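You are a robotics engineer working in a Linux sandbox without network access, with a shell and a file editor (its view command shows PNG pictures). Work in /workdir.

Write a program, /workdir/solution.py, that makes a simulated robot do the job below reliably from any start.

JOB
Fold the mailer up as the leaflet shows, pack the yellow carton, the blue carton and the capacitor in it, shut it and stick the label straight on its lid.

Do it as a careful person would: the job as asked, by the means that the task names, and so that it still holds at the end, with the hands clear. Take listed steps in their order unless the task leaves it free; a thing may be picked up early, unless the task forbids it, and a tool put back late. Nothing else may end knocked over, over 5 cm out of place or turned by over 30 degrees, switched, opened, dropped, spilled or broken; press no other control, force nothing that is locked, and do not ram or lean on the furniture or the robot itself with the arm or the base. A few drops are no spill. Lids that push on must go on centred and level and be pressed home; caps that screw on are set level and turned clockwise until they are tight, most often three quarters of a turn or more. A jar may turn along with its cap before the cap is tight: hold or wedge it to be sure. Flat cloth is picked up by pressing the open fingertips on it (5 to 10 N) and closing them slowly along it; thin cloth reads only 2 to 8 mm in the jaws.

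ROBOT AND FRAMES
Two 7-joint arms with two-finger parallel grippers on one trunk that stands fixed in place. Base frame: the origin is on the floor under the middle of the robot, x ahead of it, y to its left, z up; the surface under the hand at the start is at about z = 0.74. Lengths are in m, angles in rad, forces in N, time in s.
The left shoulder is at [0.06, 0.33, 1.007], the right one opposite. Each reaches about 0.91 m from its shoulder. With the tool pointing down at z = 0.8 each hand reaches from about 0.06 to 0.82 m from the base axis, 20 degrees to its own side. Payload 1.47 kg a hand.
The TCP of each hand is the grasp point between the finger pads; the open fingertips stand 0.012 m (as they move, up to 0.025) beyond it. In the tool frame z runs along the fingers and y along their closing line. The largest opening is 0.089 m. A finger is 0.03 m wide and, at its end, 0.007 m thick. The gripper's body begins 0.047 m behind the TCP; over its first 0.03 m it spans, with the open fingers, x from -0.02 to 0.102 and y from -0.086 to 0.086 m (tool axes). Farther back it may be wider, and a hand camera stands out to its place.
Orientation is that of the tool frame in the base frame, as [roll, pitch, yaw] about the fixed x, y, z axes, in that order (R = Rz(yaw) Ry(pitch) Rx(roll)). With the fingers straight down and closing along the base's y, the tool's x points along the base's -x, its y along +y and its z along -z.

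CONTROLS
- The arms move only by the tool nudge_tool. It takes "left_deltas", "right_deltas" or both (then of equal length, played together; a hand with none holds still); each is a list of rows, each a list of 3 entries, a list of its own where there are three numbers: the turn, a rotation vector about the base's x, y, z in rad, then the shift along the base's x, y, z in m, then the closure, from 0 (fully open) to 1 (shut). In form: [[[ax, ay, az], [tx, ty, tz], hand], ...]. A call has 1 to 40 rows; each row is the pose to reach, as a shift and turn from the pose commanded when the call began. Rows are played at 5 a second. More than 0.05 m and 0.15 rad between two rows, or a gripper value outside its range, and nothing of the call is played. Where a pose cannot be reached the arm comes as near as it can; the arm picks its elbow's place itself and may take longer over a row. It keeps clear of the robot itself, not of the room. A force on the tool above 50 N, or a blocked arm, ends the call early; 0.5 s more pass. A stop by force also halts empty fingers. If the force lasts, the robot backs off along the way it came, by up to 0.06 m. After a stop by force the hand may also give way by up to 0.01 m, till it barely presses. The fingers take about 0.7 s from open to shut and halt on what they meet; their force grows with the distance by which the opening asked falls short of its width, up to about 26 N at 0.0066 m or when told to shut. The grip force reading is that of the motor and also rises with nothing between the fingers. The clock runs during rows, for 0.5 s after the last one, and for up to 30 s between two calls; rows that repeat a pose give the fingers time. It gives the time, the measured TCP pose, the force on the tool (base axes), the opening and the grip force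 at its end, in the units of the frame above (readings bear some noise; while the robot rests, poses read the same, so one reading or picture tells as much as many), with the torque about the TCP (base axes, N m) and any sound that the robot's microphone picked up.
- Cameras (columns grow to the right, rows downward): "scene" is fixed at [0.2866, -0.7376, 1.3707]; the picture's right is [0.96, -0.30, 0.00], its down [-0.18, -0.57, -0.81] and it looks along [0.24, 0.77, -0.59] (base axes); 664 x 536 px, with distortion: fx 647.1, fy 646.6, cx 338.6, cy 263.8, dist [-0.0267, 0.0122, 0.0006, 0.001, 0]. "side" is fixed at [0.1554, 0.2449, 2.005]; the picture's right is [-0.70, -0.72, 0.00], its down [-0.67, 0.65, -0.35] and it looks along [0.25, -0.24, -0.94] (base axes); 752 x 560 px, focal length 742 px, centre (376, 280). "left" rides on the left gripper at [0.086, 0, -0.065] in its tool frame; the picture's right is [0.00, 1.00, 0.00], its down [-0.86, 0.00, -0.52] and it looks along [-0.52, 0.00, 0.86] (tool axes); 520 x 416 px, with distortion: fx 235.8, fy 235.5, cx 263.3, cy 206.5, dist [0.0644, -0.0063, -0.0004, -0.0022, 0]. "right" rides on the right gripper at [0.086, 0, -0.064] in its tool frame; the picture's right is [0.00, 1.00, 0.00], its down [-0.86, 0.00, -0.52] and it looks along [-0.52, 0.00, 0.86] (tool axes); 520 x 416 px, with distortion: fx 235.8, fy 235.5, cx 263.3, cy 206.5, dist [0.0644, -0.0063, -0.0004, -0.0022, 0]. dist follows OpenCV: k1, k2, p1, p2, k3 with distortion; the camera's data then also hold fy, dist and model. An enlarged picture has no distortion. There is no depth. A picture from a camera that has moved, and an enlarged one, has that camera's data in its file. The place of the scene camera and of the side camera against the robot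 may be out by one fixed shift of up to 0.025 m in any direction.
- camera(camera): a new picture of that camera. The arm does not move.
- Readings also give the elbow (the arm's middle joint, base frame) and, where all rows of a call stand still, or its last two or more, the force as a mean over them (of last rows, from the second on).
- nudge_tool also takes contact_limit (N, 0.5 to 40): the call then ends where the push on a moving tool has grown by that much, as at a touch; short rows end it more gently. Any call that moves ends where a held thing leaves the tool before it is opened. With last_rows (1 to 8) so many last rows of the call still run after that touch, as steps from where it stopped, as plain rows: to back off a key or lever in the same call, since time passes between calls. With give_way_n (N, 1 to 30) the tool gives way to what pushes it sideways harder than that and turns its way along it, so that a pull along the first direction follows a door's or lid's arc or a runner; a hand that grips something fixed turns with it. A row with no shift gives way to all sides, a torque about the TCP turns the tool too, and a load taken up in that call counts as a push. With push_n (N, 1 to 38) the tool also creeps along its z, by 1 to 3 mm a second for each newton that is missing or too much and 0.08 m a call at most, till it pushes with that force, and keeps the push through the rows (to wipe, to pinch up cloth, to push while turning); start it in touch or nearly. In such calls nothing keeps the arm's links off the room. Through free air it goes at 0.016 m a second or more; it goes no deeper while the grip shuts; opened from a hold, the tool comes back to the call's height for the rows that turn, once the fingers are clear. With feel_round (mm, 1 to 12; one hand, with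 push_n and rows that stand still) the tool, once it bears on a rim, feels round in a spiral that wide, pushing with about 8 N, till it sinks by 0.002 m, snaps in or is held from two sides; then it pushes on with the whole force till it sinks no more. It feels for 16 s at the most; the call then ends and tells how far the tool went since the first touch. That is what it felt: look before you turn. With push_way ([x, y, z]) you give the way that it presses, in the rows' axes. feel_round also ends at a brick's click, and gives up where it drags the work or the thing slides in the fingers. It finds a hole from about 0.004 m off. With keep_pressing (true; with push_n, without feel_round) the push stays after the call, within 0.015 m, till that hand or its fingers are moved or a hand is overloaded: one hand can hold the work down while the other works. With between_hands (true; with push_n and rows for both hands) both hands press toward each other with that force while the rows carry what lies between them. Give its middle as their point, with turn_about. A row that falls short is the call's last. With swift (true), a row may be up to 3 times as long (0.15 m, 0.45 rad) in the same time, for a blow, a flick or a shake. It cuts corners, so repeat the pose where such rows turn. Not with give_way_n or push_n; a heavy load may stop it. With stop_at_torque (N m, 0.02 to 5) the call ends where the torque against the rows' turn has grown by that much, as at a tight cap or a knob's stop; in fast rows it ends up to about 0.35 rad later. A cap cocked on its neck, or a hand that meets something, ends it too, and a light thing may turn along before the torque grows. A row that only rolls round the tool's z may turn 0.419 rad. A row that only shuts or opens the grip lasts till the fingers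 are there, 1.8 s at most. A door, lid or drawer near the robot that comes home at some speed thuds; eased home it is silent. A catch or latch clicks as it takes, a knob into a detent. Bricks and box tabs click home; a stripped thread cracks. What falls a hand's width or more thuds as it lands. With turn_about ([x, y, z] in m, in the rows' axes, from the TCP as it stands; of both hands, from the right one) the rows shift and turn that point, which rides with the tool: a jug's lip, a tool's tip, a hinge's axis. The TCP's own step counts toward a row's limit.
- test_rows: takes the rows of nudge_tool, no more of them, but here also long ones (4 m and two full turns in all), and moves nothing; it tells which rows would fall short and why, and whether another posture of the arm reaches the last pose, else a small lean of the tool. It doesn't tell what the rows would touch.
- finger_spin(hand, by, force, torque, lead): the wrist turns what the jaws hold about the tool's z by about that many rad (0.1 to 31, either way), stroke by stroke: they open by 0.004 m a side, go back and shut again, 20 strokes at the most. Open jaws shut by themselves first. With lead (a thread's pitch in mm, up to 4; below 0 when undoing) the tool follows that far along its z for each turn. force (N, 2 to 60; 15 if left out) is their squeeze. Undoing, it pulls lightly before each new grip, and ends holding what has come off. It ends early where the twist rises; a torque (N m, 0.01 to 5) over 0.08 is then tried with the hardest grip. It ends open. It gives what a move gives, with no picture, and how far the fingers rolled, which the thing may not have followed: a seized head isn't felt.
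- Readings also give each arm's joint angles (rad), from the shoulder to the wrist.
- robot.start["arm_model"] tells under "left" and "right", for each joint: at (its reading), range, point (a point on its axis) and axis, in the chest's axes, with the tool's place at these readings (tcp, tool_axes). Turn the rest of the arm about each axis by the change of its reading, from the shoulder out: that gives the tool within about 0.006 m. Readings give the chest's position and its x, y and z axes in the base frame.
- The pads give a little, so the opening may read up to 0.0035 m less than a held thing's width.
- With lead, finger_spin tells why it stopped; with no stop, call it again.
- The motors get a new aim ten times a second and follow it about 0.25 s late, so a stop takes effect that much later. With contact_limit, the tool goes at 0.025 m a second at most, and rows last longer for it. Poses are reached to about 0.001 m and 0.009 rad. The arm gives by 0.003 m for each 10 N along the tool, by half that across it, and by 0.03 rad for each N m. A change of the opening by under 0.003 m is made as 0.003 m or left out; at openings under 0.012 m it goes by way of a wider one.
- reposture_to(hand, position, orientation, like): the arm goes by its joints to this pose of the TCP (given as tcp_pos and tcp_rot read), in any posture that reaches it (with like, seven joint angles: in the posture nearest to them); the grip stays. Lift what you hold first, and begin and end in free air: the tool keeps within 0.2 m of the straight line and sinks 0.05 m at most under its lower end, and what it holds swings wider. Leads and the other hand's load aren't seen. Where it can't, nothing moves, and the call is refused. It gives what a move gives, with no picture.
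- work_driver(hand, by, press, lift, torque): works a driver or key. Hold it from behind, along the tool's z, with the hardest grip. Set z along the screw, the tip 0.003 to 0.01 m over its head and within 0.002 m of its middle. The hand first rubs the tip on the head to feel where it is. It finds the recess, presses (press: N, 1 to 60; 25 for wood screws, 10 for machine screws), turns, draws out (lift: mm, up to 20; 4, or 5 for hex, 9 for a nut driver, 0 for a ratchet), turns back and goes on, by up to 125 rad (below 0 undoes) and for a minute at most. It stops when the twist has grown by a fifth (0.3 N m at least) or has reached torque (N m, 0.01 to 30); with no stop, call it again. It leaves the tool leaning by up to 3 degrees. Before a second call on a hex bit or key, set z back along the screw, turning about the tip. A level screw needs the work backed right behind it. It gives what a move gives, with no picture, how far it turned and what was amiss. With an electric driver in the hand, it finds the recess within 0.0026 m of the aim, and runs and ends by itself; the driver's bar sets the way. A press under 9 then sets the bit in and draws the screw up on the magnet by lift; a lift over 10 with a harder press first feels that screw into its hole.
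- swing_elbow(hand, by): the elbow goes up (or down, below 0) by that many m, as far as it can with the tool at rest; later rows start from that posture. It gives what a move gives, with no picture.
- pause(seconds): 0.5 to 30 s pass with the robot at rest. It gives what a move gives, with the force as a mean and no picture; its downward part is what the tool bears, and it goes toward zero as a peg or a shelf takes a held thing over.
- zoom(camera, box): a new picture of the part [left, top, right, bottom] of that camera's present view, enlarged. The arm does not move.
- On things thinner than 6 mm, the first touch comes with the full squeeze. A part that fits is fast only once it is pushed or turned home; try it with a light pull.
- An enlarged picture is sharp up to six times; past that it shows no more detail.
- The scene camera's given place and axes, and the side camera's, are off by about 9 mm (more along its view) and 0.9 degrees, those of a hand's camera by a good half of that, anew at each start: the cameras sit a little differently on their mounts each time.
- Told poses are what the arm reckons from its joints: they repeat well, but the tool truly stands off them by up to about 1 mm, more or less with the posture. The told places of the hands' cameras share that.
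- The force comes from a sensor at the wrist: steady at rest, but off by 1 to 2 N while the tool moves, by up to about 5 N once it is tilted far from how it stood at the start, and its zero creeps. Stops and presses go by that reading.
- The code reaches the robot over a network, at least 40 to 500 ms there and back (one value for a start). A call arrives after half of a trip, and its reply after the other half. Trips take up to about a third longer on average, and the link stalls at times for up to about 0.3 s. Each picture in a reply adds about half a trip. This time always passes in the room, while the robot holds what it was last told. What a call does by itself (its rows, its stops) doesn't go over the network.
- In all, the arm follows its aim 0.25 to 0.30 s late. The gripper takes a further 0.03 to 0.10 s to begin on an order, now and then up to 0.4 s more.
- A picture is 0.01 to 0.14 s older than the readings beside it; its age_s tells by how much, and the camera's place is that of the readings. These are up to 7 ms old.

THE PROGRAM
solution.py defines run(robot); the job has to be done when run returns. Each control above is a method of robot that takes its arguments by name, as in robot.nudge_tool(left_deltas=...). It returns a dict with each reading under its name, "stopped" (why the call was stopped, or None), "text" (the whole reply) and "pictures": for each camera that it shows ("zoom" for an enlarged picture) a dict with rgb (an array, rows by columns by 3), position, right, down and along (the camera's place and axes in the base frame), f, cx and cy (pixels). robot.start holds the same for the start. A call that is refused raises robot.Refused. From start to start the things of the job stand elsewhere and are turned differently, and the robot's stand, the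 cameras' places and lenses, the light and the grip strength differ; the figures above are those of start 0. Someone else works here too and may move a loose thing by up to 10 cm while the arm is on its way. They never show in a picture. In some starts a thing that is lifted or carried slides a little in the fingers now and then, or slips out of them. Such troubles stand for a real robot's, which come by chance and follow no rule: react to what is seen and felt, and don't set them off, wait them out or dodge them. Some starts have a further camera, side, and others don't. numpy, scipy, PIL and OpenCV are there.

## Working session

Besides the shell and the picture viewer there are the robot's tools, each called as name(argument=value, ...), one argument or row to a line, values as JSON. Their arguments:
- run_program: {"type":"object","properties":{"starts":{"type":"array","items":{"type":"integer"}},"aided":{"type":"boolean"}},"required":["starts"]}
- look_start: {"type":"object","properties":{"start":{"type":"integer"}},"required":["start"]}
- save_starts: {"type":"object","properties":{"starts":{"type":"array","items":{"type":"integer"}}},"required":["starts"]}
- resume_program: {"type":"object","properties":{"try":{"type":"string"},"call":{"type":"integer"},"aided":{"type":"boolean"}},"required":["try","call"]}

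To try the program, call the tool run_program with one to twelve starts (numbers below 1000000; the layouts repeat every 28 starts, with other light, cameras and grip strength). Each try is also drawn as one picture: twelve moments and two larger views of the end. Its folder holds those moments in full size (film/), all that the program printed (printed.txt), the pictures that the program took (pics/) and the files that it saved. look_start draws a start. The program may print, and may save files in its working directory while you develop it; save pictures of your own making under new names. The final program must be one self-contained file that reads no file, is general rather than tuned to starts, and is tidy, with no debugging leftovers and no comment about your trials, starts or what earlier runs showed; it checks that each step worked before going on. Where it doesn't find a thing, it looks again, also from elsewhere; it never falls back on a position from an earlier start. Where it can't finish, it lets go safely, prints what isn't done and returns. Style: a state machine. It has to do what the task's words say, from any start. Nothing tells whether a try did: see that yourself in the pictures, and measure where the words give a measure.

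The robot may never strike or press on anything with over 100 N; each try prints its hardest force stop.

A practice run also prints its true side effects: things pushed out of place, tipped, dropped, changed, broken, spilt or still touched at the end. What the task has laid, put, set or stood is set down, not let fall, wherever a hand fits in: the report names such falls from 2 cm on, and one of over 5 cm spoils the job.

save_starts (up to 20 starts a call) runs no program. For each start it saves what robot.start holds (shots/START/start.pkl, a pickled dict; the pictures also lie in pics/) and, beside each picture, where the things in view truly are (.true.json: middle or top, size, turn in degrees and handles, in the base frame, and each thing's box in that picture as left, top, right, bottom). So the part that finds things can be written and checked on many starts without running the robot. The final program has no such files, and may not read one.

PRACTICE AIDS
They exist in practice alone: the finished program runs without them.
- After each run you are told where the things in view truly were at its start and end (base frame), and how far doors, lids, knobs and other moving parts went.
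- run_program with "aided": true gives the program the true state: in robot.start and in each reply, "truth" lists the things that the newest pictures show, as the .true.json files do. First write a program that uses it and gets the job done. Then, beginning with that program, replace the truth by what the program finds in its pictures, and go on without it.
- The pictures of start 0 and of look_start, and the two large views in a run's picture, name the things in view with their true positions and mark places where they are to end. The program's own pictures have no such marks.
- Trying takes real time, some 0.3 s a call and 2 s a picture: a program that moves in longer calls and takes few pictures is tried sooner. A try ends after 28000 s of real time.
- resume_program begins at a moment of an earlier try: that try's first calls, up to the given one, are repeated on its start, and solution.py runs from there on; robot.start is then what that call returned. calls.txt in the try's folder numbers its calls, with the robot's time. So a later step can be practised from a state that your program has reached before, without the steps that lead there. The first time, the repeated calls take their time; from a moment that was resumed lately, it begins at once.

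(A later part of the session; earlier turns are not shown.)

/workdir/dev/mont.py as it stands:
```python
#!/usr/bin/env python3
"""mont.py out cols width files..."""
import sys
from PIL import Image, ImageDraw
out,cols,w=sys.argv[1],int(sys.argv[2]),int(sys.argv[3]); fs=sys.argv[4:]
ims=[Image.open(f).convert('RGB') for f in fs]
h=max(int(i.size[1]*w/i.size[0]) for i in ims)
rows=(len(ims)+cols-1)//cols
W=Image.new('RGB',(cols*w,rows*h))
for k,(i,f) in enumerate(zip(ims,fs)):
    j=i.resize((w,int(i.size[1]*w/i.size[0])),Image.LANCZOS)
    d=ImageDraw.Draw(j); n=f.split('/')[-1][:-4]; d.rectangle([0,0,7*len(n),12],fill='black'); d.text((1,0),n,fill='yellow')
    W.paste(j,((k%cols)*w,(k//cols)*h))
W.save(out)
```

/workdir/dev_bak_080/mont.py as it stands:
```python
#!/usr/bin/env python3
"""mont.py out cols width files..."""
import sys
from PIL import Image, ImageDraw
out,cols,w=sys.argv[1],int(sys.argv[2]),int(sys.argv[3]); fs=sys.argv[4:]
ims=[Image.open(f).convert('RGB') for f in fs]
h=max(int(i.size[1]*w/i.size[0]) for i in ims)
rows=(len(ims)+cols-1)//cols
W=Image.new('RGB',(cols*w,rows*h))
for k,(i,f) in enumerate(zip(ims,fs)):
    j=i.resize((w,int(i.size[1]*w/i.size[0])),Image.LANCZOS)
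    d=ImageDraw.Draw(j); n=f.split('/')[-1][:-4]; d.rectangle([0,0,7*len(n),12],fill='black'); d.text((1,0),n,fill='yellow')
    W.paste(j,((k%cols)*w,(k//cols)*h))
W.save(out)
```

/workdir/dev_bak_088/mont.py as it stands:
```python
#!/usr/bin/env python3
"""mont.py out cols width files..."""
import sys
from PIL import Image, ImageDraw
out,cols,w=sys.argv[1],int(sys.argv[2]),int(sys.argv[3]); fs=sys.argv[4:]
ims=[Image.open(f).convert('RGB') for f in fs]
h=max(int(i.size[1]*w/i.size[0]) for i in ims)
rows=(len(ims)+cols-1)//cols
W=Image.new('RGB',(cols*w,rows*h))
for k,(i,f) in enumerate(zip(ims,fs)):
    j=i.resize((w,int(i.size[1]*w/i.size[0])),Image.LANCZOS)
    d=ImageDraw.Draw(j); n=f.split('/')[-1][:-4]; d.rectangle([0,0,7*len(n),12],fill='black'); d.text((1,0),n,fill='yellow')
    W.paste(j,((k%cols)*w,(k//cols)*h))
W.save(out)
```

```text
truly, at the end (base frame, m): mailer middle [0.45, -0.043, 0.741], turned -92.0 degrees; yellow carton middle [0.445, 0.006, 0.752], turned 177.0 degrees; mailer inside top [0.454, -0.043, 0.743], turned -92.0 degrees; blue carton middle [0.442, -0.083, 0.751], turned 178.0 degrees; capacitor middle [0.445, -0.035, 0.752], turned -2.0 degrees; label middle [0.45, -0.062, 0.8], turned -93.0 degrees; mailer right wall top middle [0.447, -0.126, 0.8], turned to 92.3 degrees (shut 90.0, open 0.0); mailer left wall top middle [0.454, 0.04, 0.8], turned to 91.5 degrees (shut 90.0, open 0.0); mailer right front ear middle [0.418, -0.125, 0.77], turned to 89.4 degrees (shut 90.0, open 0.0); mailer right outer wall middle [0.447, -0.129, 0.771], turned to 89.5 degrees (shut 90.0, open 0.0); mailer right lid wing middle [0.449, -0.116, 0.777], turned to 94.0 degrees (shut 90.0, open 0.0); mailer right inner wall middle [0.447, -0.122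, 0.772], turned to 87.0 degrees (shut 90.0, open 0.0); mailer right back ear middle [0.476, -0.127, 0.769], turned to 89.5 degrees (shut 90.0, open 0.0); mailer left outer wall middle [0.454, 0.043, 0.771], turned to 89.5 degrees (shut 90.0, open 0.0); mailer left lid wing middle [0.454, 0.029, 0.777], turned to 95.2 degrees (shut 90.0, open 0.0); mailer left front ear middle [0.424, 0.041, 0.77], turned to 89.4 degrees (shut 90.0, open 0.0)
truly, parts that move: mailer right front ear turns from 90 (shut) to 0 (open) degrees: -0 at the start, -6.7 to 150.5 on the way, 89.4 at the end; mailer left inner wall turns from 90 (shut) to 0 (open) degrees: -0 at the start, -0 to 108.8 on the way, 87.8 at the end; mailer right wall top turns from 90 (shut) to 0 (open) degrees: -0 at the start, -1 to 99.4 on the way, 92.3 at the end; mailer right outer wall turns from 90 (shut) to 0 (open) degrees: -0 at the start, -0 to 90.4 on the way, 89.5 at the end; mailer right inner wall turns from 90 (shut) to 0 (open) degrees: -0 at the start, -0 to 108.8 on the way, 87 at the end; mailer left wall top turns from 90 (shut) to 0 (open) degrees: -0 at the start, -0.1 to 98.3 on the way, 91.5 at the end; mailer front wall turns from 90 (shut) to 0 (open) degrees: 0 at the start, 0 to 139.5 on the way, 89.3 at the end; mailer left outer wall turns from 90 (shut) to 0 (open) degrees: -0 at the start, -0 to 90.4 on the way, 89.5 at the end
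contents: the yellow carton does not lie well inside
shut: the lid does not stay shut
shut: the lid does not stay shut
shut: the lid does not stay shut
shut: the lid does not stay shut
The mailer is folded, packed, shut and labelled.

start 201: the program ran to its end; ended at 1020 s after 426 calls; force stops 0; side effects: none; picture: runs/113_start201/film.png
truly, at the start (base frame, m): mailer middle [0.589, -0.015, 0.741], turned -67.0 degrees; yellow carton middle [0.643, 0.196, 0.749], turned 97.0 degrees; mailer inside top [0.593, -0.014, 0.743], turned -67.0 degrees; blue carton middle [0.691, 0.294, 0.748], turned 32.0 degrees; capacitor middle [0.515, 0.247, 0.749], turned -32.0 degrees; label middle [0.688, -0.387, 0.816], turned -88.0 degrees; mailer right front ear middle [0.558, -0.143, 0.741], turned to -0.0 degrees (shut 90.0, open 0.0); mailer right inner wall middle [0.661, -0.181, 0.741], turned to -0.0 degrees (shut 90.0, open 0.0); mailer right wall top middle [0.648, -0.152, 0.741], turned to -0.0 degrees (shut 90.0, open 0.0); mailer right outer wall middle [0.635, -0.122, 0.741], turned to -0.0 degrees (shut 90.0, open 0.0); mailer left inner wall middle [0.518, 0.15, 0.741], turned to -0.0 degrees (shut 90.0, open 0.0); mailer front wall middle [0.515, -0.047, 0.741], turned to 0.0 degrees (shut 90.0, open 0.0); mailer left wall top middle [0.531, 0.121, 0.741], turned to -0.0 degrees (shut 90.0, open 0.0); label feeder middle [0.737, -0.385, 0.777], turned -88.0 degrees; mailer right back ear middle [0.704, -0.08, 0.741], turned to 0.0 degrees (shut 90.0, open 0.0); mailer left outer wall middle [0.544, 0.091, 0.741], turned to -0.0 degrees (shut 90.0, open 0.0)
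truly, at the end (base frame, m): mailer middle [0.514, -0.004, 0.741], turned -88.0 degrees; yellow carton middle [0.509, 0.044, 0.752], turned 1.0 degrees; mailer inside top [0.518, -0.004, 0.743], turned -88.0 degrees; blue carton middle [0.514, -0.05, 0.751], turned 3.0 degrees; capacitor middle [0.511, -0.002, 0.752], turned -177.0 degrees; label middle [0.517, -0.024, 0.8], turned -87.0 degrees; mailer right wall top middle [0.518, -0.087, 0.8], turned to 92.0 degrees (shut 90.0, open 0.0); mailer left wall top middle [0.51, 0.079, 0.8], turned to 91.1 degrees (shut 90.0, open 0.0); mailer right front ear middle [0.488, -0.088, 0.77], turned to 89.4 degrees (shut 90.0, open 0.0); mailer left front ear middle [0.481, 0.077, 0.77], turned to 89.4 degrees (shut 90.0, open 0.0); mailer right outer wall middle [0.518, -0.09, 0.771], turned to 89.5 degrees (shut 90.0, open 0.0); mailer left outer wall middle [0.51, 0.082, 0.771], turned to 89.5 degrees (shut 90.0, open 0.0); mailer right lid wing middle [0.518, -0.077, 0.777], turned to 93.1 degrees (shut 90.0, open 0.0); mailer right inner wall middle [0.517, -0.083, 0.772], turned to 87.3 degrees (shut 90.0, open 0.0); mailer left lid wing middle [0.512, 0.069, 0.777], turned to 94.3 degrees (shut 90.0, open 0.0); mailer left inner wall middle [0.511, 0.075, 0.772], turned to 88.2 degrees (shut 90.0, open 0.0)
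truly, parts that move: mailer right front ear turns from 90 (shut) to 0 (open) degrees: -0 at the start, -6.5 to 151.5 on the way, 89.4 at the end; mailer right inner wall turns from 90 (shut) to 0 (open) degrees: -0 at the start, -0 to 108.2 on the way, 87.3 at the end; mailer right wall top turns from 90 (shut) to 0 (open) degrees: -0 at the start, -0.9 to 99.4 on the way, 92 at the end; mailer right outer wall turns from 90 (shut) to 0 (open) degrees: -0 at the start, -0 to 90.4 on the way, 89.5 at the end; mailer left inner wall turns from 90 (shut) to 0 (open) degrees: -0 at the start, -0 to 108.7 on the way, 88.2 at the end; mailer front wall turns from 90 (shut) to 0 (open) degrees: 0 at the start, 0 to 139.3 on the way, 89.3 at the end; mailer left wall top turns from 90 (shut) to 0 (open) degrees: -0 at the start, -0.2 to 98.6 on the way, 91.1 at the end; mailer right back ear turns from 90 (shut) to 0 (open) degrees: 0 at the start, -22.3 to 144.9 on the way, 89.5 at the end
The mailer is folded, packed, shut and labelled.

start 202: the program ran to its end; ended at 1137 s after 458 calls; force stops 0; side effects: none; picture: runs/113_start202/film.png
truly, at the start (base frame, m): mailer middle [0.497, -0.041, 0.741], turned -128.0 degrees; yellow carton middle [0.513, 0.339, 0.749], turned -161.0 degrees; mailer inside top [0.5, -0.044, 0.743], turned -128.0 degrees; blue carton middle [0.377, 0.206, 0.748], turned -80.0 degrees; capacitor middle [0.537, 0.23, 0.749], turned 50.0 degrees; label middle [0.564, -0.355, 0.816], turned -69.0 degrees; mailer left front ear middle [0.5, 0.09, 0.741], turned to -0.0 degrees (shut 90.0, open 0.0); mailer left inner wall middle [0.609, 0.1, 0.741], turned to -0.0 degrees (shut 90.0, open 0.0); mailer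 left wall top middle [0.589, 0.075, 0.741], turned to -0.0 degrees (shut 90.0, open 0.0); mailer right outer wall middle [0.425, -0.132, 0.741], turned to -0.0 degrees (shut 90.0, open 0.0); mailer right wall top middle [0.405, -0.157, 0.741], turned to -0.0 degrees (shut 90.0, open 0.0); mailer left outer wall middle [0.569, 0.049, 0.741], turned to -0.0 degrees (shut 90.0, open 0.0); mailer right back ear middle [0.494, -0.173, 0.741], turned to 0.0 degrees (shut 90.0, open 0.0); mailer right inner wall middle [0.385, -0.183, 0.741], turned to -0.0 degrees (shut 90.0, open 0.0); mailer right front ear middle [0.369, -0.074, 0.741], turned to -0.0 degrees (shut 90.0, open 0.0); mailer front wall middle [0.434, 0.009, 0.741], turned to 0.0 degrees (shut 90.0, open 0.0)
truly, at the end (base frame, m): mailer middle [0.495, 0.078, 0.741], turned -76.0 degrees; yellow carton middle [0.481, 0.123, 0.752], turned -167.0 degrees; mailer inside top [0.499, 0.079, 0.743], turned -76.0 degrees; blue carton middle [0.502, 0.032, 0.751], turned -75.0 degrees; capacitor middle [0.491, 0.078, 0.752], turned 13.0 degrees; label middle [0.499, 0.059, 0.8], turned -75.0 degrees; mailer right wall top middle [0.516, -0.002, 0.801], turned to 88.0 degrees (shut 90.0, open 0.0); mailer left wall top middle [0.474, 0.158, 0.8], turned to 92.4 degrees (shut 90.0, open 0.0); mailer right front ear middle [0.487, -0.01, 0.77], turned to 89.4 degrees (shut 90.0, open 0.0); mailer left front ear middle [0.446, 0.15, 0.77], turned to 89.4 degrees (shut 90.0, open 0.0); mailer right outer wall middle [0.517, -0.006, 0.771], turned to 89.5 degrees (shut 90.0, open 0.0); mailer left outer wall middle [0.474, 0.161, 0.771], turned to 89.5 degrees (shut 90.0, open 0.0); mailer right lid wing middle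 [0.515, 0.007, 0.777], turned to 92.3 degrees (shut 90.0, open 0.0); mailer right inner wall middle [0.515, 0.001, 0.772], turned to 91.3 degrees (shut 90.0, open 0.0); mailer left lid wing middle [0.478, 0.148, 0.777], turned to 94.9 degrees (shut 90.0, open 0.0); mailer left inner wall middle [0.475, 0.154, 0.772], turned to 86.9 degrees (shut 90.0, open 0.0)
truly, parts that move: mailer left front ear turns from 90 (shut) to 0 (open) degrees: -0 at the start, -5.6 to 149 on the way, 89.4 at the end; mailer left inner wall turns from 90 (shut) to 0 (open) degrees: -0 at the start, -0 to 107.5 on the way, 86.9 at the end; mailer left wall top turns from 90 (shut) to 0 (open) degrees: -0 at the start, -0.2 to 98.9 on the way, 92.4 at the end; mailer right outer wall turns from 90 (shut) to 0 (open) degrees: -0 at the start, -0 to 90.4 on the way, 89.5 at the end; mailer right wall top turns from 90 (shut) to 0 (open) degrees: -0 at the start, -0.9 to 99.3 on the way, 88 at the end; mailer left outer wall turns from 90 (shut) to 0 (open) degrees: -0 at the start, -0 to 90.4 on the way, 89.5 at the end; mailer right back ear turns from 90 (shut) to 0 (open) degrees: 0 at the start, -25.5 to 144.4 on the way, 89.5 at the end; mailer right inner wall turns from 90 (shut) to 0 (open) degrees: -0 at the start, -0 to 109 on the way, 91.3 at the end
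The mailer is folded, packed, shut and labelled.

start 203: the program ran to its end; ended at 1046 s after 456 calls; force stops 0; side effects: none; picture: runs/113_start203/film.png
truly, at the start (base frame, m): mailer middle [0.556, -0.079, 0.741], turned -113.0 degrees; yellow carton middle [0.79, 0.2, 0.749], turned 49.0 degrees; mailer inside top [0.56, -0.081, 0.743], turned -113.0 degrees; blue carton middle [0.489, 0.117, 0.748], turned 50.0 degrees; capacitor middle [0.611, 0.181, 0.749], turned -175.0 degrees; label middle [0.502, -0.361, 0.816], turned -112.0 degrees; label feeder middle [0.547, -0.379, 0.777], turned -112.0 degrees; mailer right inner wall middle [0.486, -0.245, 0.741], turned to -0.0 degrees (shut 90.0, open 0.0); mailer right wall top middle [0.498, -0.216, 0.741], turned to -0.0 degrees (shut 90.0, open 0.0); mailer right outer wall middle [0.511, -0.185, 0.741], turned to -0.0 degrees (shut 90.0, open 0.0); mailer right back ear middle [0.588, -0.207, 0.741], turned to 0.0 degrees (shut 90.0, open 0.0); mailer right front ear middle [0.442, -0.144, 0.741], turned to -0.0 degrees (shut 90.0, open 0.0); mailer right lid wing middle [0.667, -0.23, 0.741], turned to 0.0 degrees (shut 90.0, open 0.0); mailer left front ear middle [0.524, 0.049, 0.741], turned to -0.0 degrees (shut 90.0, open 0.0); mailer back wall middle [0.631, -0.111, 0.741], turned to -0.0 degrees (shut 90.0, open 0.0); mailer front wall middle [0.482, -0.047, 0.741], turned to 0.0 degrees (shut 90.0, open 0.0)
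truly, at the end (base frame, m): mailer middle [0.527, 0.054, 0.741], turned -89.0 degrees; yellow carton middle [0.525, 0.101, 0.752], turned 1.0 degrees; mailer inside top [0.531, 0.054, 0.743], turned -89.0 degrees; blue carton middle [0.532, 0.008, 0.751], turned -89.0 degrees; capacitor middle [0.525, 0.055, 0.752], turned 1.0 degrees; label middle [0.528, 0.033, 0.8], turned -88.0 degrees; mailer right wall top middle [0.528, -0.029, 0.8], turned to 93.0 degrees (shut 90.0, open 0.0); mailer left wall top middle [0.525, 0.137, 0.8], turned to 91.4 degrees (shut 90.0, open 0.0); mailer right front ear middle [0.499, -0.029, 0.77], turned to 89.4 degrees (shut 90.0, open 0.0); mailer right outer wall middle [0.528, -0.032, 0.771], turned to 89.5 degrees (shut 90.0, open 0.0); mailer right lid wing middle [0.529, -0.019, 0.777], turned to 94.9 degrees (shut 90.0, open 0.0); mailer right inner wall middle [0.528, -0.025, 0.771], turned to 86.3 degrees (shut 90.0, open 0.0); mailer left front ear middle [0.496, 0.136, 0.77], turned to 89.4 degrees (shut 90.0, open 0.0); mailer right back ear middle [0.557, -0.028, 0.769], turned to 89.5 degrees (shut 90.0, open 0.0); mailer left outer wall middle [0.525, 0.14, 0.771], turned to 89.5 degrees (shut 90.0, open 0.0); mailer left lid wing middle [0.526, 0.127, 0.777], turned to 94.9 degrees (shut 90.0, open 0.0)
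truly, parts that move: mailer right inner wall turns from 90 (shut) to 0 (open) degrees: -0 at the start, -0 to 108.9 on the way, 86.3 at the end; mailer right wall top turns from 90 (shut) to 0 (open) degrees: -0 at the start, -0.9 to 99.5 on the way, 93 at the end; mailer right outer wall turns from 90 (shut) to 0 (open) degrees: -0 at the start, -0 to 90.4 on the way, 89.5 at the end; mailer right back ear turns from 90 (shut) to 0 (open) degrees: 0 at the start, -21.7 to 149.1 on the way, 89.5 at the end; mailer right front ear turns from 90 (shut) to 0 (open) degrees: -0 at the start, -6.7 to 149.6 on the way, 89.4 at the end; mailer right lid wing turns from 90 (shut) to 0 (open) degrees: 0 at the start, 0 to 162.4 on the way, 94.9 at the end; mailer left front ear turns from 90 (shut) to 0 (open) degrees: -0 at the start, -6.7 to 150.3 on the way, 89.4 at the end; mailer back wall turns from 90 (shut) to 0 (open) degrees: -0 at the start, -0.3 to 145.8 on the way, 91.2 at the end
The mailer is folded, packed, shut and labelled.
```

```bash
cd /workdir; ls runs/113_start197/pics | grep png | head -24 | tr '\n' ' '; echo; ls runs/113_start198/pics | grep png | tail -22 | tr '\n' ' '; grep -n "def find_label" -A 16 dev/vision.py; grep -n "def fit_item" -A 16 dev/vision.py; grep -n "def tint" -A 26 dev/vision.py
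```

```text
000_left.png 000_right.png 000_scene.png 000_side.png 001_left.png 002_right.png 007_zoom.png 008_zoom.png 011_zoom.png 012_zoom.png 015_zoom.png 016_zoom.png 018_zoom.png 021_zoom.png 023_zoom.png 034_zoom.png 035_zoom.png 038_zoom.png 039_zoom.png 042_zoom.png 043_zoom.png 045_zoom.png 048_zoom.png 050_zoom.png 
505_zoom.png 507_zoom.png 514_zoom.png 515_zoom.png 517_zoom.png 518_zoom.png 520_zoom.png 525_zoom.png 526_zoom.png 528_zoom.png 529_zoom.png 532_zoom.png 537_zoom.png 538_zoom.png 540_zoom.png 541_zoom.png 543_zoom.png 548_zoom.png 549_zoom.png 551_zoom.png 552_zoom.png 554_zoom.png 316:def find_label(views):
317-    """The label is a white patch that sticks out over the front of the dark feeder."""
318-    bright, known = mosaic(views, [view.bright for view in views], LABEL_HEIGHT)
319-
320-    def kernel(yaw):
321-        label = stamp([LABEL], yaw, 140)
322-        feeder = stamp([FEEDER], yaw, 140) * (1 - cv2.dilate(label, disc(2)))
323-        return label / label.sum() - feeder / feeder.sum()
324-
325-    contrast = np.where(known, np.clip(bright, 0.6, 1.5) - 1, 0).astype(np.float32)
326-    score, frame = best_match(contrast, kernel, range(-180, 180, 8))
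327-    return score, Item(Frame(*frame_values(frame), TABLE_Z + LABEL_HEIGHT), (50.0, 68.0, 0.0))
328-
329-
330-def find_table_edge(views, nearest_thing):
331-    """The table's near edge: the long straight step in brightness or colour across the robot's front."""
332-    steps = []
258:def fit_item(views, name, item, slack):
259-    def shape(values):
260-        return Item(Frame(*values, item.frame.origin[2]), item.size)
261-
262-    def image_of(values):
263-        return [[view.project(shape(values).solids()[0])] for view in views]
264-
265-    def fit_from(askew, steps=(1.0, 0.5, 0.25)):
266-        start = np.add(frame_values(item.frame), (0, 0, askew))
267-        return Fit(name, views, image_of, start, [slack, slack, 2 * slack]).scan(steps).refine()
268-
269-    fits = [fit_from(0)] + ([fit_from(0, ()), fit_from(60), fit_from(-60)] if name == 'capacitor' else [])
270-    fit = max(fits, key=lambda fit: fit.support + 0.1 * (fit in fits[:2]))
271-    return shape(fit.values), fit
272-
273-
274-def fit_laid_label(view, place, raised):
77:    def tint(self, thing):
78-        """How much each pixel looks like that thing, from 0 to 1."""
79-        if thing == 'mailer':
80-            return ramp(self.warm, 0.02, 0.23) * ramp(self.green, 0.3, 0.2)
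81-        if thing == 'label':
82-            white = cv2.morphologyEx(self.bright, cv2.MORPH_CLOSE, disc(3))
83-            return ramp(white, 1.0, 1.45) * ramp(self.warm, 0.25, 0.1)
84-        if thing == 'capacitor':
85-            dark = cv2.morphologyEx(self.bright, cv2.MORPH_OPEN, disc(3))
86-            return ramp(dark, 0.9, 0.5) * ramp(self.warm, -0.35, -0.2) * ramp(self.warm, 0.22, 0.1)
87-        yellow = ramp(self.green, 0.07, 0.27) * ramp(self.warm, 0.1, 0.3)
88-        mask = yellow if thing == 'yellow carton' else ramp(self.warm, -0.1, -0.5)
89-        return cv2.morphologyEx(mask, cv2.MORPH_CLOSE, disc(2))
90-
91-    def likeness(self, item):
92-        """How much each pixel speaks for an item. The capacitor's top may gleam, but its lettering always shows."""
93-        if item != 'capacitor':
94-            return self.tint(item)
95-        slope = cv2.GaussianBlur(np.hypot(*np.gradient(np.log(self.bright))), (0, 0), 2)
96-        colour = cv2.dilate(np.abs(cv2.GaussianBlur(self.warm, (0, 0), 1.5)), disc(3))
97-        return (self.tint(item) + ramp(slope, 0.025, 0.06) * ramp(colour, 0.3, 0.15)) / 2
98-
99-    def ground(self, image, height):
100-        """An image laid on the table's grid at this height, and how well the view sees each cell."""
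101-        points = np.dstack([GRID, np.full(GRID.shape[:2], TABLE_Z + height)])
102-        rays, pixels = points - self.told[0], self.project(points)
103-        steep = (rays[..., 2] ** 2 / (rays ** 2).sum(2)) ** 2
```

```bash
cd /workdir && P=runs/113_start197/pics; python3 dev/mont.py v/a197.png 3 440 $P/008_zoom.png $P/012_zoom.png $P/016_zoom.png $P/018_zoom.png $P/021_zoom.png $P/023_zoom.png; ls runs/113_start198/pics | grep png | tail -34 | head -13 | tr '\n' ' '; sed -n '395,450p' runs/113_start198/calls.txt | awk '{printf "%s:%s ", $1, substr($4,1,5)}'; sed -n 25,76p dev/vision.py
```

```text
452_zoom.png 477_zoom.png 486_zoom.png 487_zoom.png 489_zoom.png 495_zoom.png 496_zoom.png 498_zoom.png 499_zoom.png 501_zoom.png 502_zoom.png 504_zoom.png 505_zoom.png 395:nudge 396:test_ 397:nudge 398:nudge 399:nudge 400:zoom 401:nudge 402:test_ 403:nudge 404:nudge 405:nudge 406:nudge 407:nudge 408:nudge 409:nudge 410:nudge 411:nudge 412:nudge 413:nudge 414:nudge 415:nudge 416:nudge 417:nudge 418:nudge 419:nudge 420:nudge 421:nudge 422:repos 423:nudge 424:zoom 425:test_ 426:nudge 427:nudge 428:nudge 429:nudge 430:nudge 431:nudge 432:nudge 433:zoom 434:zoom 435:nudge 436:zoom 437:nudge 438:nudge 439:nudge 440:nudge 441:zoom 442:zoom 443:nudge 444:zoom 445:zoom 446:nudge 447:zoom 448:zoom 449:nudge 450:zoom         cv2.fillConvexPoly(mask, cv2.convexHull(np.round(np.clip(points, -9e3, 9e3) * 16).astype(np.int32)), 1, shift=4)
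    return mask


def sample(image, points, outside=0.0):
    points = np.asarray(points, np.float32)
    return cv2.remap(image, points[..., 0], points[..., 1], cv2.INTER_LINEAR, borderValue=outside)


def disc(radius):
    return cv2.getStructuringElement(cv2.MORPH_ELLIPSE, (2 * int(radius) + 1,) * 2)


def ramp(value, low, high):
    return np.clip((value - low) / (high - low), 0, 1).astype(np.float32)


class View:
    """A picture from a hand's camera, balanced so that the table is grey and of brightness 1."""

    def __init__(self, shot, hand, poses, error):
        self.hand, self.poses = hand, poses
        self.told = 1000 * np.array(shot['position']), np.array([shot[k] for k in ('right', 'down', 'along')]).T
        self.f, self.centre = shot['f'], np.array([shot['cx'], shot['cy']])
        rgb = cv2.GaussianBlur(shot['rgb'].astype(np.float32), (0, 0), 0.7) + 6
        self.shape = rgb.shape[:2]
        pixels = rgb[::5, ::5].reshape(-1, 3)
        pixels = pixels[pixels[:, 1] > np.median(pixels[:, 1]) / 2]
        hues, grey = np.log(pixels[:, [0, 2]] / pixels[:, 1:2]), np.zeros(2)
        for width in (0.12, 0.09, 0.07, 0.05, 0.04, 0.04):
            weight = np.exp(-np.minimum(((hues - grey) ** 2).sum(1) / width ** 2, 50))
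            grey = weight @ hues / weight.sum()
        rgb /= np.exp([grey[0], 0, grey[1]]) * np.median(pixels[weight >= 0.3 * weight.max(), 1])
        self.bright, self.warm = rgb.mean(2), np.log(rgb[..., 0] / rgb[..., 2])
        self.green = np.log(rgb[..., 1] ** 2 / (rgb[..., 0] * rgb[..., 2]))
        self.correct(error)

    def correct(self, error):
        """Take in how the camera sits off its told place, and mask the hands."""
        self.error = error
        hands = [self.project(s) for hand, pose in self.poses.items() for s in hand_solids(pose, hand == self.hand)
                 if self.to_camera(s)[:, 2].max() > 20]
        self.seen = 1 - paint(hands, self.shape).astype(np.float32)

    def to_camera(self, points, error=None):
        error = self.error if error is None else error
        return ((points - self.told[0]) @ self.told[1] - error[:3]) @ turn(error[3:])

    def project(self, points, error=None):
        p = self.to_camera(points, error)
        return self.centre + self.f * p[..., :2] / np.maximum(p[..., 2:], 10)
```

View /workdir/v/a197.png

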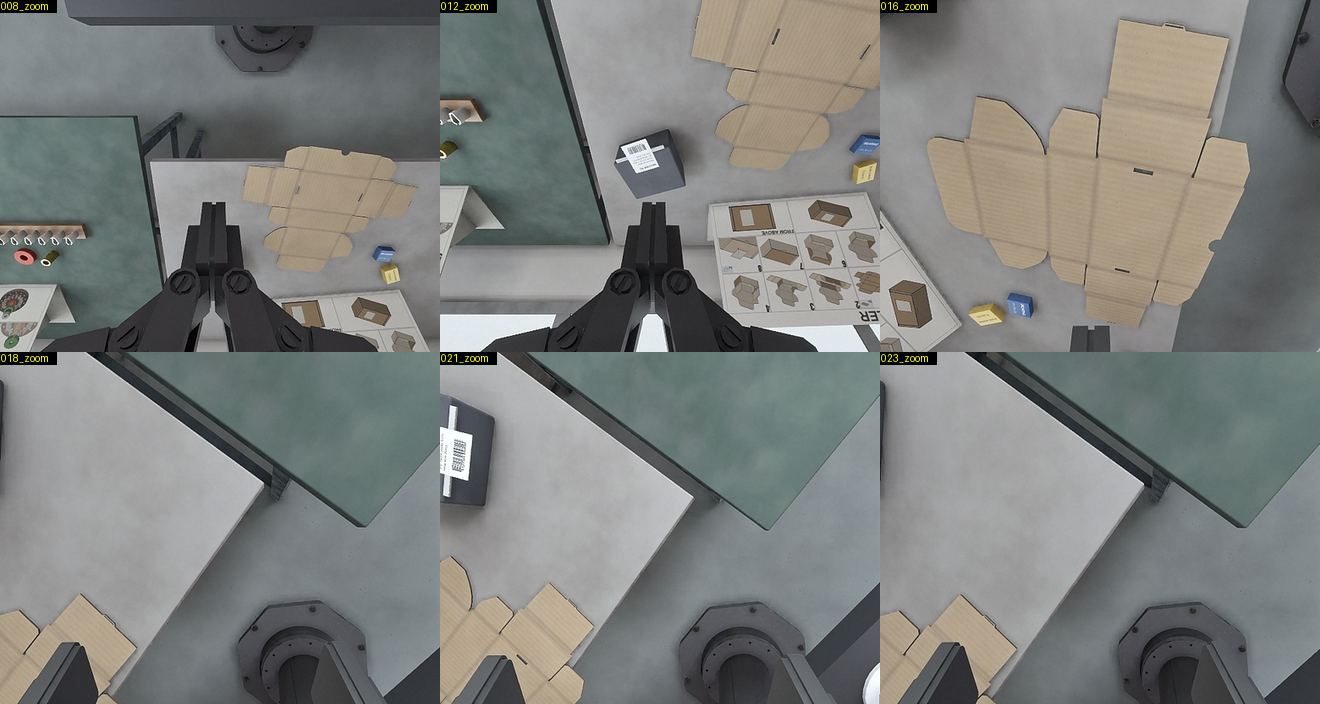

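```bash
cd /workdir && wc -l dev/*.py && sed -n 1,140p dev/vision.py
```

```text
    13 dev/build.py
    20 dev/clear.py
    89 dev/dbg.py
   474 dev/exp_back.py
   422 dev/exp_ears.py
   556 dev/exp_label.py
   558 dev/exp_lid.py
    41 dev/exp_tail.py
   418 dev/exp_walls.py
   177 dev/folds.py
   147 dev/harness.py
   900 dev/job.py
    17 dev/joints.py
    37 dev/kin.py
    33 dev/lib0.py
   108 dev/lib1.py
    20 dev/lint.py
    32 dev/margins.py
   111 dev/model.py
    14 dev/mont.py
   309 dev/motion.py
    22 dev/offline.py
    26 dev/ops.py
    22 dev/patch_flick.py
    16 dev/patch_tilt.py
    51 dev/patch_truth.py
     7 dev/pics.py
     6 dev/places.py
   226 dev/plan.py
    25 dev/regress.py
    31 dev/show.py
   187 dev/steps.py
    18 dev/vis.py
   391 dev/vision.py
  5524 total


# ---------------------------------------------------------------- pictures
CAMERA_SLACK = np.array([5.0, 5.0, 8.0, 0.8, 0.8, 0.8])
CELL = 4.0
GRID = np.stack(np.meshgrid(np.arange(100, 1000, CELL), np.arange(-700, 800, CELL), indexing='ij'), axis=-1)
IN_REACH = (np.abs(GRID - [520, 0]) < [370, 620]).all(2)


def hand_solids(pose, own):
    """Boxes round a hand, a little too large; `own` leaves out what lies behind the hand's own camera."""
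    half, finger = pose.gap / 2, 22 if own else 18
    boxes = [((-finger, finger), (s * (half - 7), s * (half + 18)), (-25, tip_reach(pose.gap) + 5)) for s in (-1, 1)]
    boxes += [((-25, 25), (-half - 56, half + 56), (-70, -22))]
    if not own:
        boxes += [((-58, 42), (-half - 56, half + 56), (-160, -50)), ((30, 106), (-22, 22), (-100, -52)),
                  ((-60, 60), (-60, 60), (-330, -150))]
    return [pose.tcp + np.array([(x, y, z) for x in xs for y in ys for z in zs]) @ pose.axes.T for xs, ys, zs in boxes]


def paint(polygons, shape):
    """A mask of the convex hulls of these point sets, given as (column, row)."""
    mask = np.zeros(shape, np.uint8)
    for points in polygons:
        cv2.fillConvexPoly(mask, cv2.convexHull(np.round(np.clip(points, -9e3, 9e3) * 16).astype(np.int32)), 1, shift=4)
    return mask


def sample(image, points, outside=0.0):
    points = np.asarray(points, np.float32)
    return cv2.remap(image, points[..., 0], points[..., 1], cv2.INTER_LINEAR, borderValue=outside)


def disc(radius):
    return cv2.getStructuringElement(cv2.MORPH_ELLIPSE, (2 * int(radius) + 1,) * 2)


def ramp(value, low, high):
    return np.clip((value - low) / (high - low), 0, 1).astype(np.float32)


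class View:
    """A picture from a hand's camera, balanced so that the table is grey and of brightness 1."""

    def __init__(self, shot, hand, poses, error):
        self.hand, self.poses = hand, poses
        self.told = 1000 * np.array(shot['position']), np.array([shot[k] for k in ('right', 'down', 'along')]).T
        self.f, self.centre = shot['f'], np.array([shot['cx'], shot['cy']])
        rgb = cv2.GaussianBlur(shot['rgb'].astype(np.float32), (0, 0), 0.7) + 6
        self.shape = rgb.shape[:2]
        pixels = rgb[::5, ::5].reshape(-1, 3)
        pixels = pixels[pixels[:, 1] > np.median(pixels[:, 1]) / 2]
        hues, grey = np.log(pixels[:, [0, 2]] / pixels[:, 1:2]), np.zeros(2)
        for width in (0.12, 0.09, 0.07, 0.05, 0.04, 0.04):
            weight = np.exp(-np.minimum(((hues - grey) ** 2).sum(1) / width ** 2, 50))
            grey = weight @ hues / weight.sum()
        rgb /= np.exp([grey[0], 0, grey[1]]) * np.median(pixels[weight >= 0.3 * weight.max(), 1])
        self.bright, self.warm = rgb.mean(2), np.log(rgb[..., 0] / rgb[..., 2])
        self.green = np.log(rgb[..., 1] ** 2 / (rgb[..., 0] * rgb[..., 2]))
        self.correct(error)

    def correct(self, error):
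        """Take in how the camera sits off its told place, and mask the hands."""
        self.error = error
        hands = [self.project(s) for hand, pose in self.poses.items() for s in hand_solids(pose, hand == self.hand)
                 if self.to_camera(s)[:, 2].max() > 20]
        self.seen = 1 - paint(hands, self.shape).astype(np.float32)

    def to_camera(self, points, error=None):
        error = self.error if error is None else error
        return ((points - self.told[0]) @ self.told[1] - error[:3]) @ turn(error[3:])

    def project(self, points, error=None):
        p = self.to_camera(points, error)
        return self.centre + self.f * p[..., :2] / np.maximum(p[..., 2:], 10)

    def tint(self, thing):
        """How much each pixel looks like that thing, from 0 to 1."""
        if thing == 'mailer':
            return ramp(self.warm, 0.02, 0.23) * ramp(self.green, 0.3, 0.2)
        if thing == 'label':
            white = cv2.morphologyEx(self.bright, cv2.MORPH_CLOSE, disc(3))
            return ramp(white, 1.0, 1.45) * ramp(self.warm, 0.25, 0.1)
        if thing == 'capacitor':
            dark = cv2.morphologyEx(self.bright, cv2.MORPH_OPEN, disc(3))
            return ramp(dark, 0.9, 0.5) * ramp(self.warm, -0.35, -0.2) * ramp(self.warm, 0.22, 0.1)
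        yellow = ramp(self.green, 0.07, 0.27) * ramp(self.warm, 0.1, 0.3)
        mask = yellow if thing == 'yellow carton' else ramp(self.warm, -0.1, -0.5)
        return cv2.morphologyEx(mask, cv2.MORPH_CLOSE, disc(2))

    def likeness(self, item):
        """How much each pixel speaks for an item. The capacitor's top may gleam, but its lettering always shows."""
        if item != 'capacitor':
            return self.tint(item)
        slope = cv2.GaussianBlur(np.hypot(*np.gradient(np.log(self.bright))), (0, 0), 2)
        colour = cv2.dilate(np.abs(cv2.GaussianBlur(self.warm, (0, 0), 1.5)), disc(3))
        return (self.tint(item) + ramp(slope, 0.025, 0.06) * ramp(colour, 0.3, 0.15)) / 2

    def ground(self, image, height):
        """An image laid on the table's grid at this height, and how well the view sees each cell."""
        points = np.dstack([GRID, np.full(GRID.shape[:2], TABLE_Z + height)])
        rays, pixels = points - self.told[0], self.project(points)
        steep = (rays[..., 2] ** 2 / (rays ** 2).sum(2)) ** 2
        return sample(image, pixels), (sample(self.seen, pixels) > 0.99) * steep


def mosaic(views, images, height):
    layers = [view.ground(image, height) for view, image in zip(views, images)]
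    weight = sum(w for _, w in layers)
    return (sum(image * w for image, w in layers) / np.maximum(weight, 1e-6)).astype(np.float32), weight > 0


def best_match(score, kernel_at, yaws, allowed=True):
    """The place and turn at which a kernel, given for each turn, fits a map of the table best."""
    best = -np.inf, None
    for yaw in yaws:
        match = cv2.filter2D(score, -1, kernel_at(yaw).astype(np.float32), borderType=cv2.BORDER_CONSTANT)
        match = np.where(allowed, match, -9)
        cell = np.unravel_index(match.argmax(), match.shape)
        if match[cell] > best[0]:
            best = match[cell], Frame(*GRID[cell], yaw)
    return best


def stamp(outlines, yaw, radius):
    """A square mask of outlines, turned round its middle, in the cells of the table's grid."""
    middle = int(radius / CELL)
    return paint([(np.array(o) @ yaw_matrix(yaw)[:2, :2].T)[:, ::-1] / CELL + middle for o in outlines],
                 (2 * middle + 1,) * 2)


def contrast_kernel(outlines, yaw, radius, ring_weight):
    inside = stamp(outlines, yaw, radius)
    ring = cv2.dilate(inside, disc(6)) - cv2.dilate(inside, disc(3))
    return inside / inside.sum() - ring_weight * ring / ring.sum()


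class Fit:
    """Fits convex solids to the silhouette that a thing has in some views.
```

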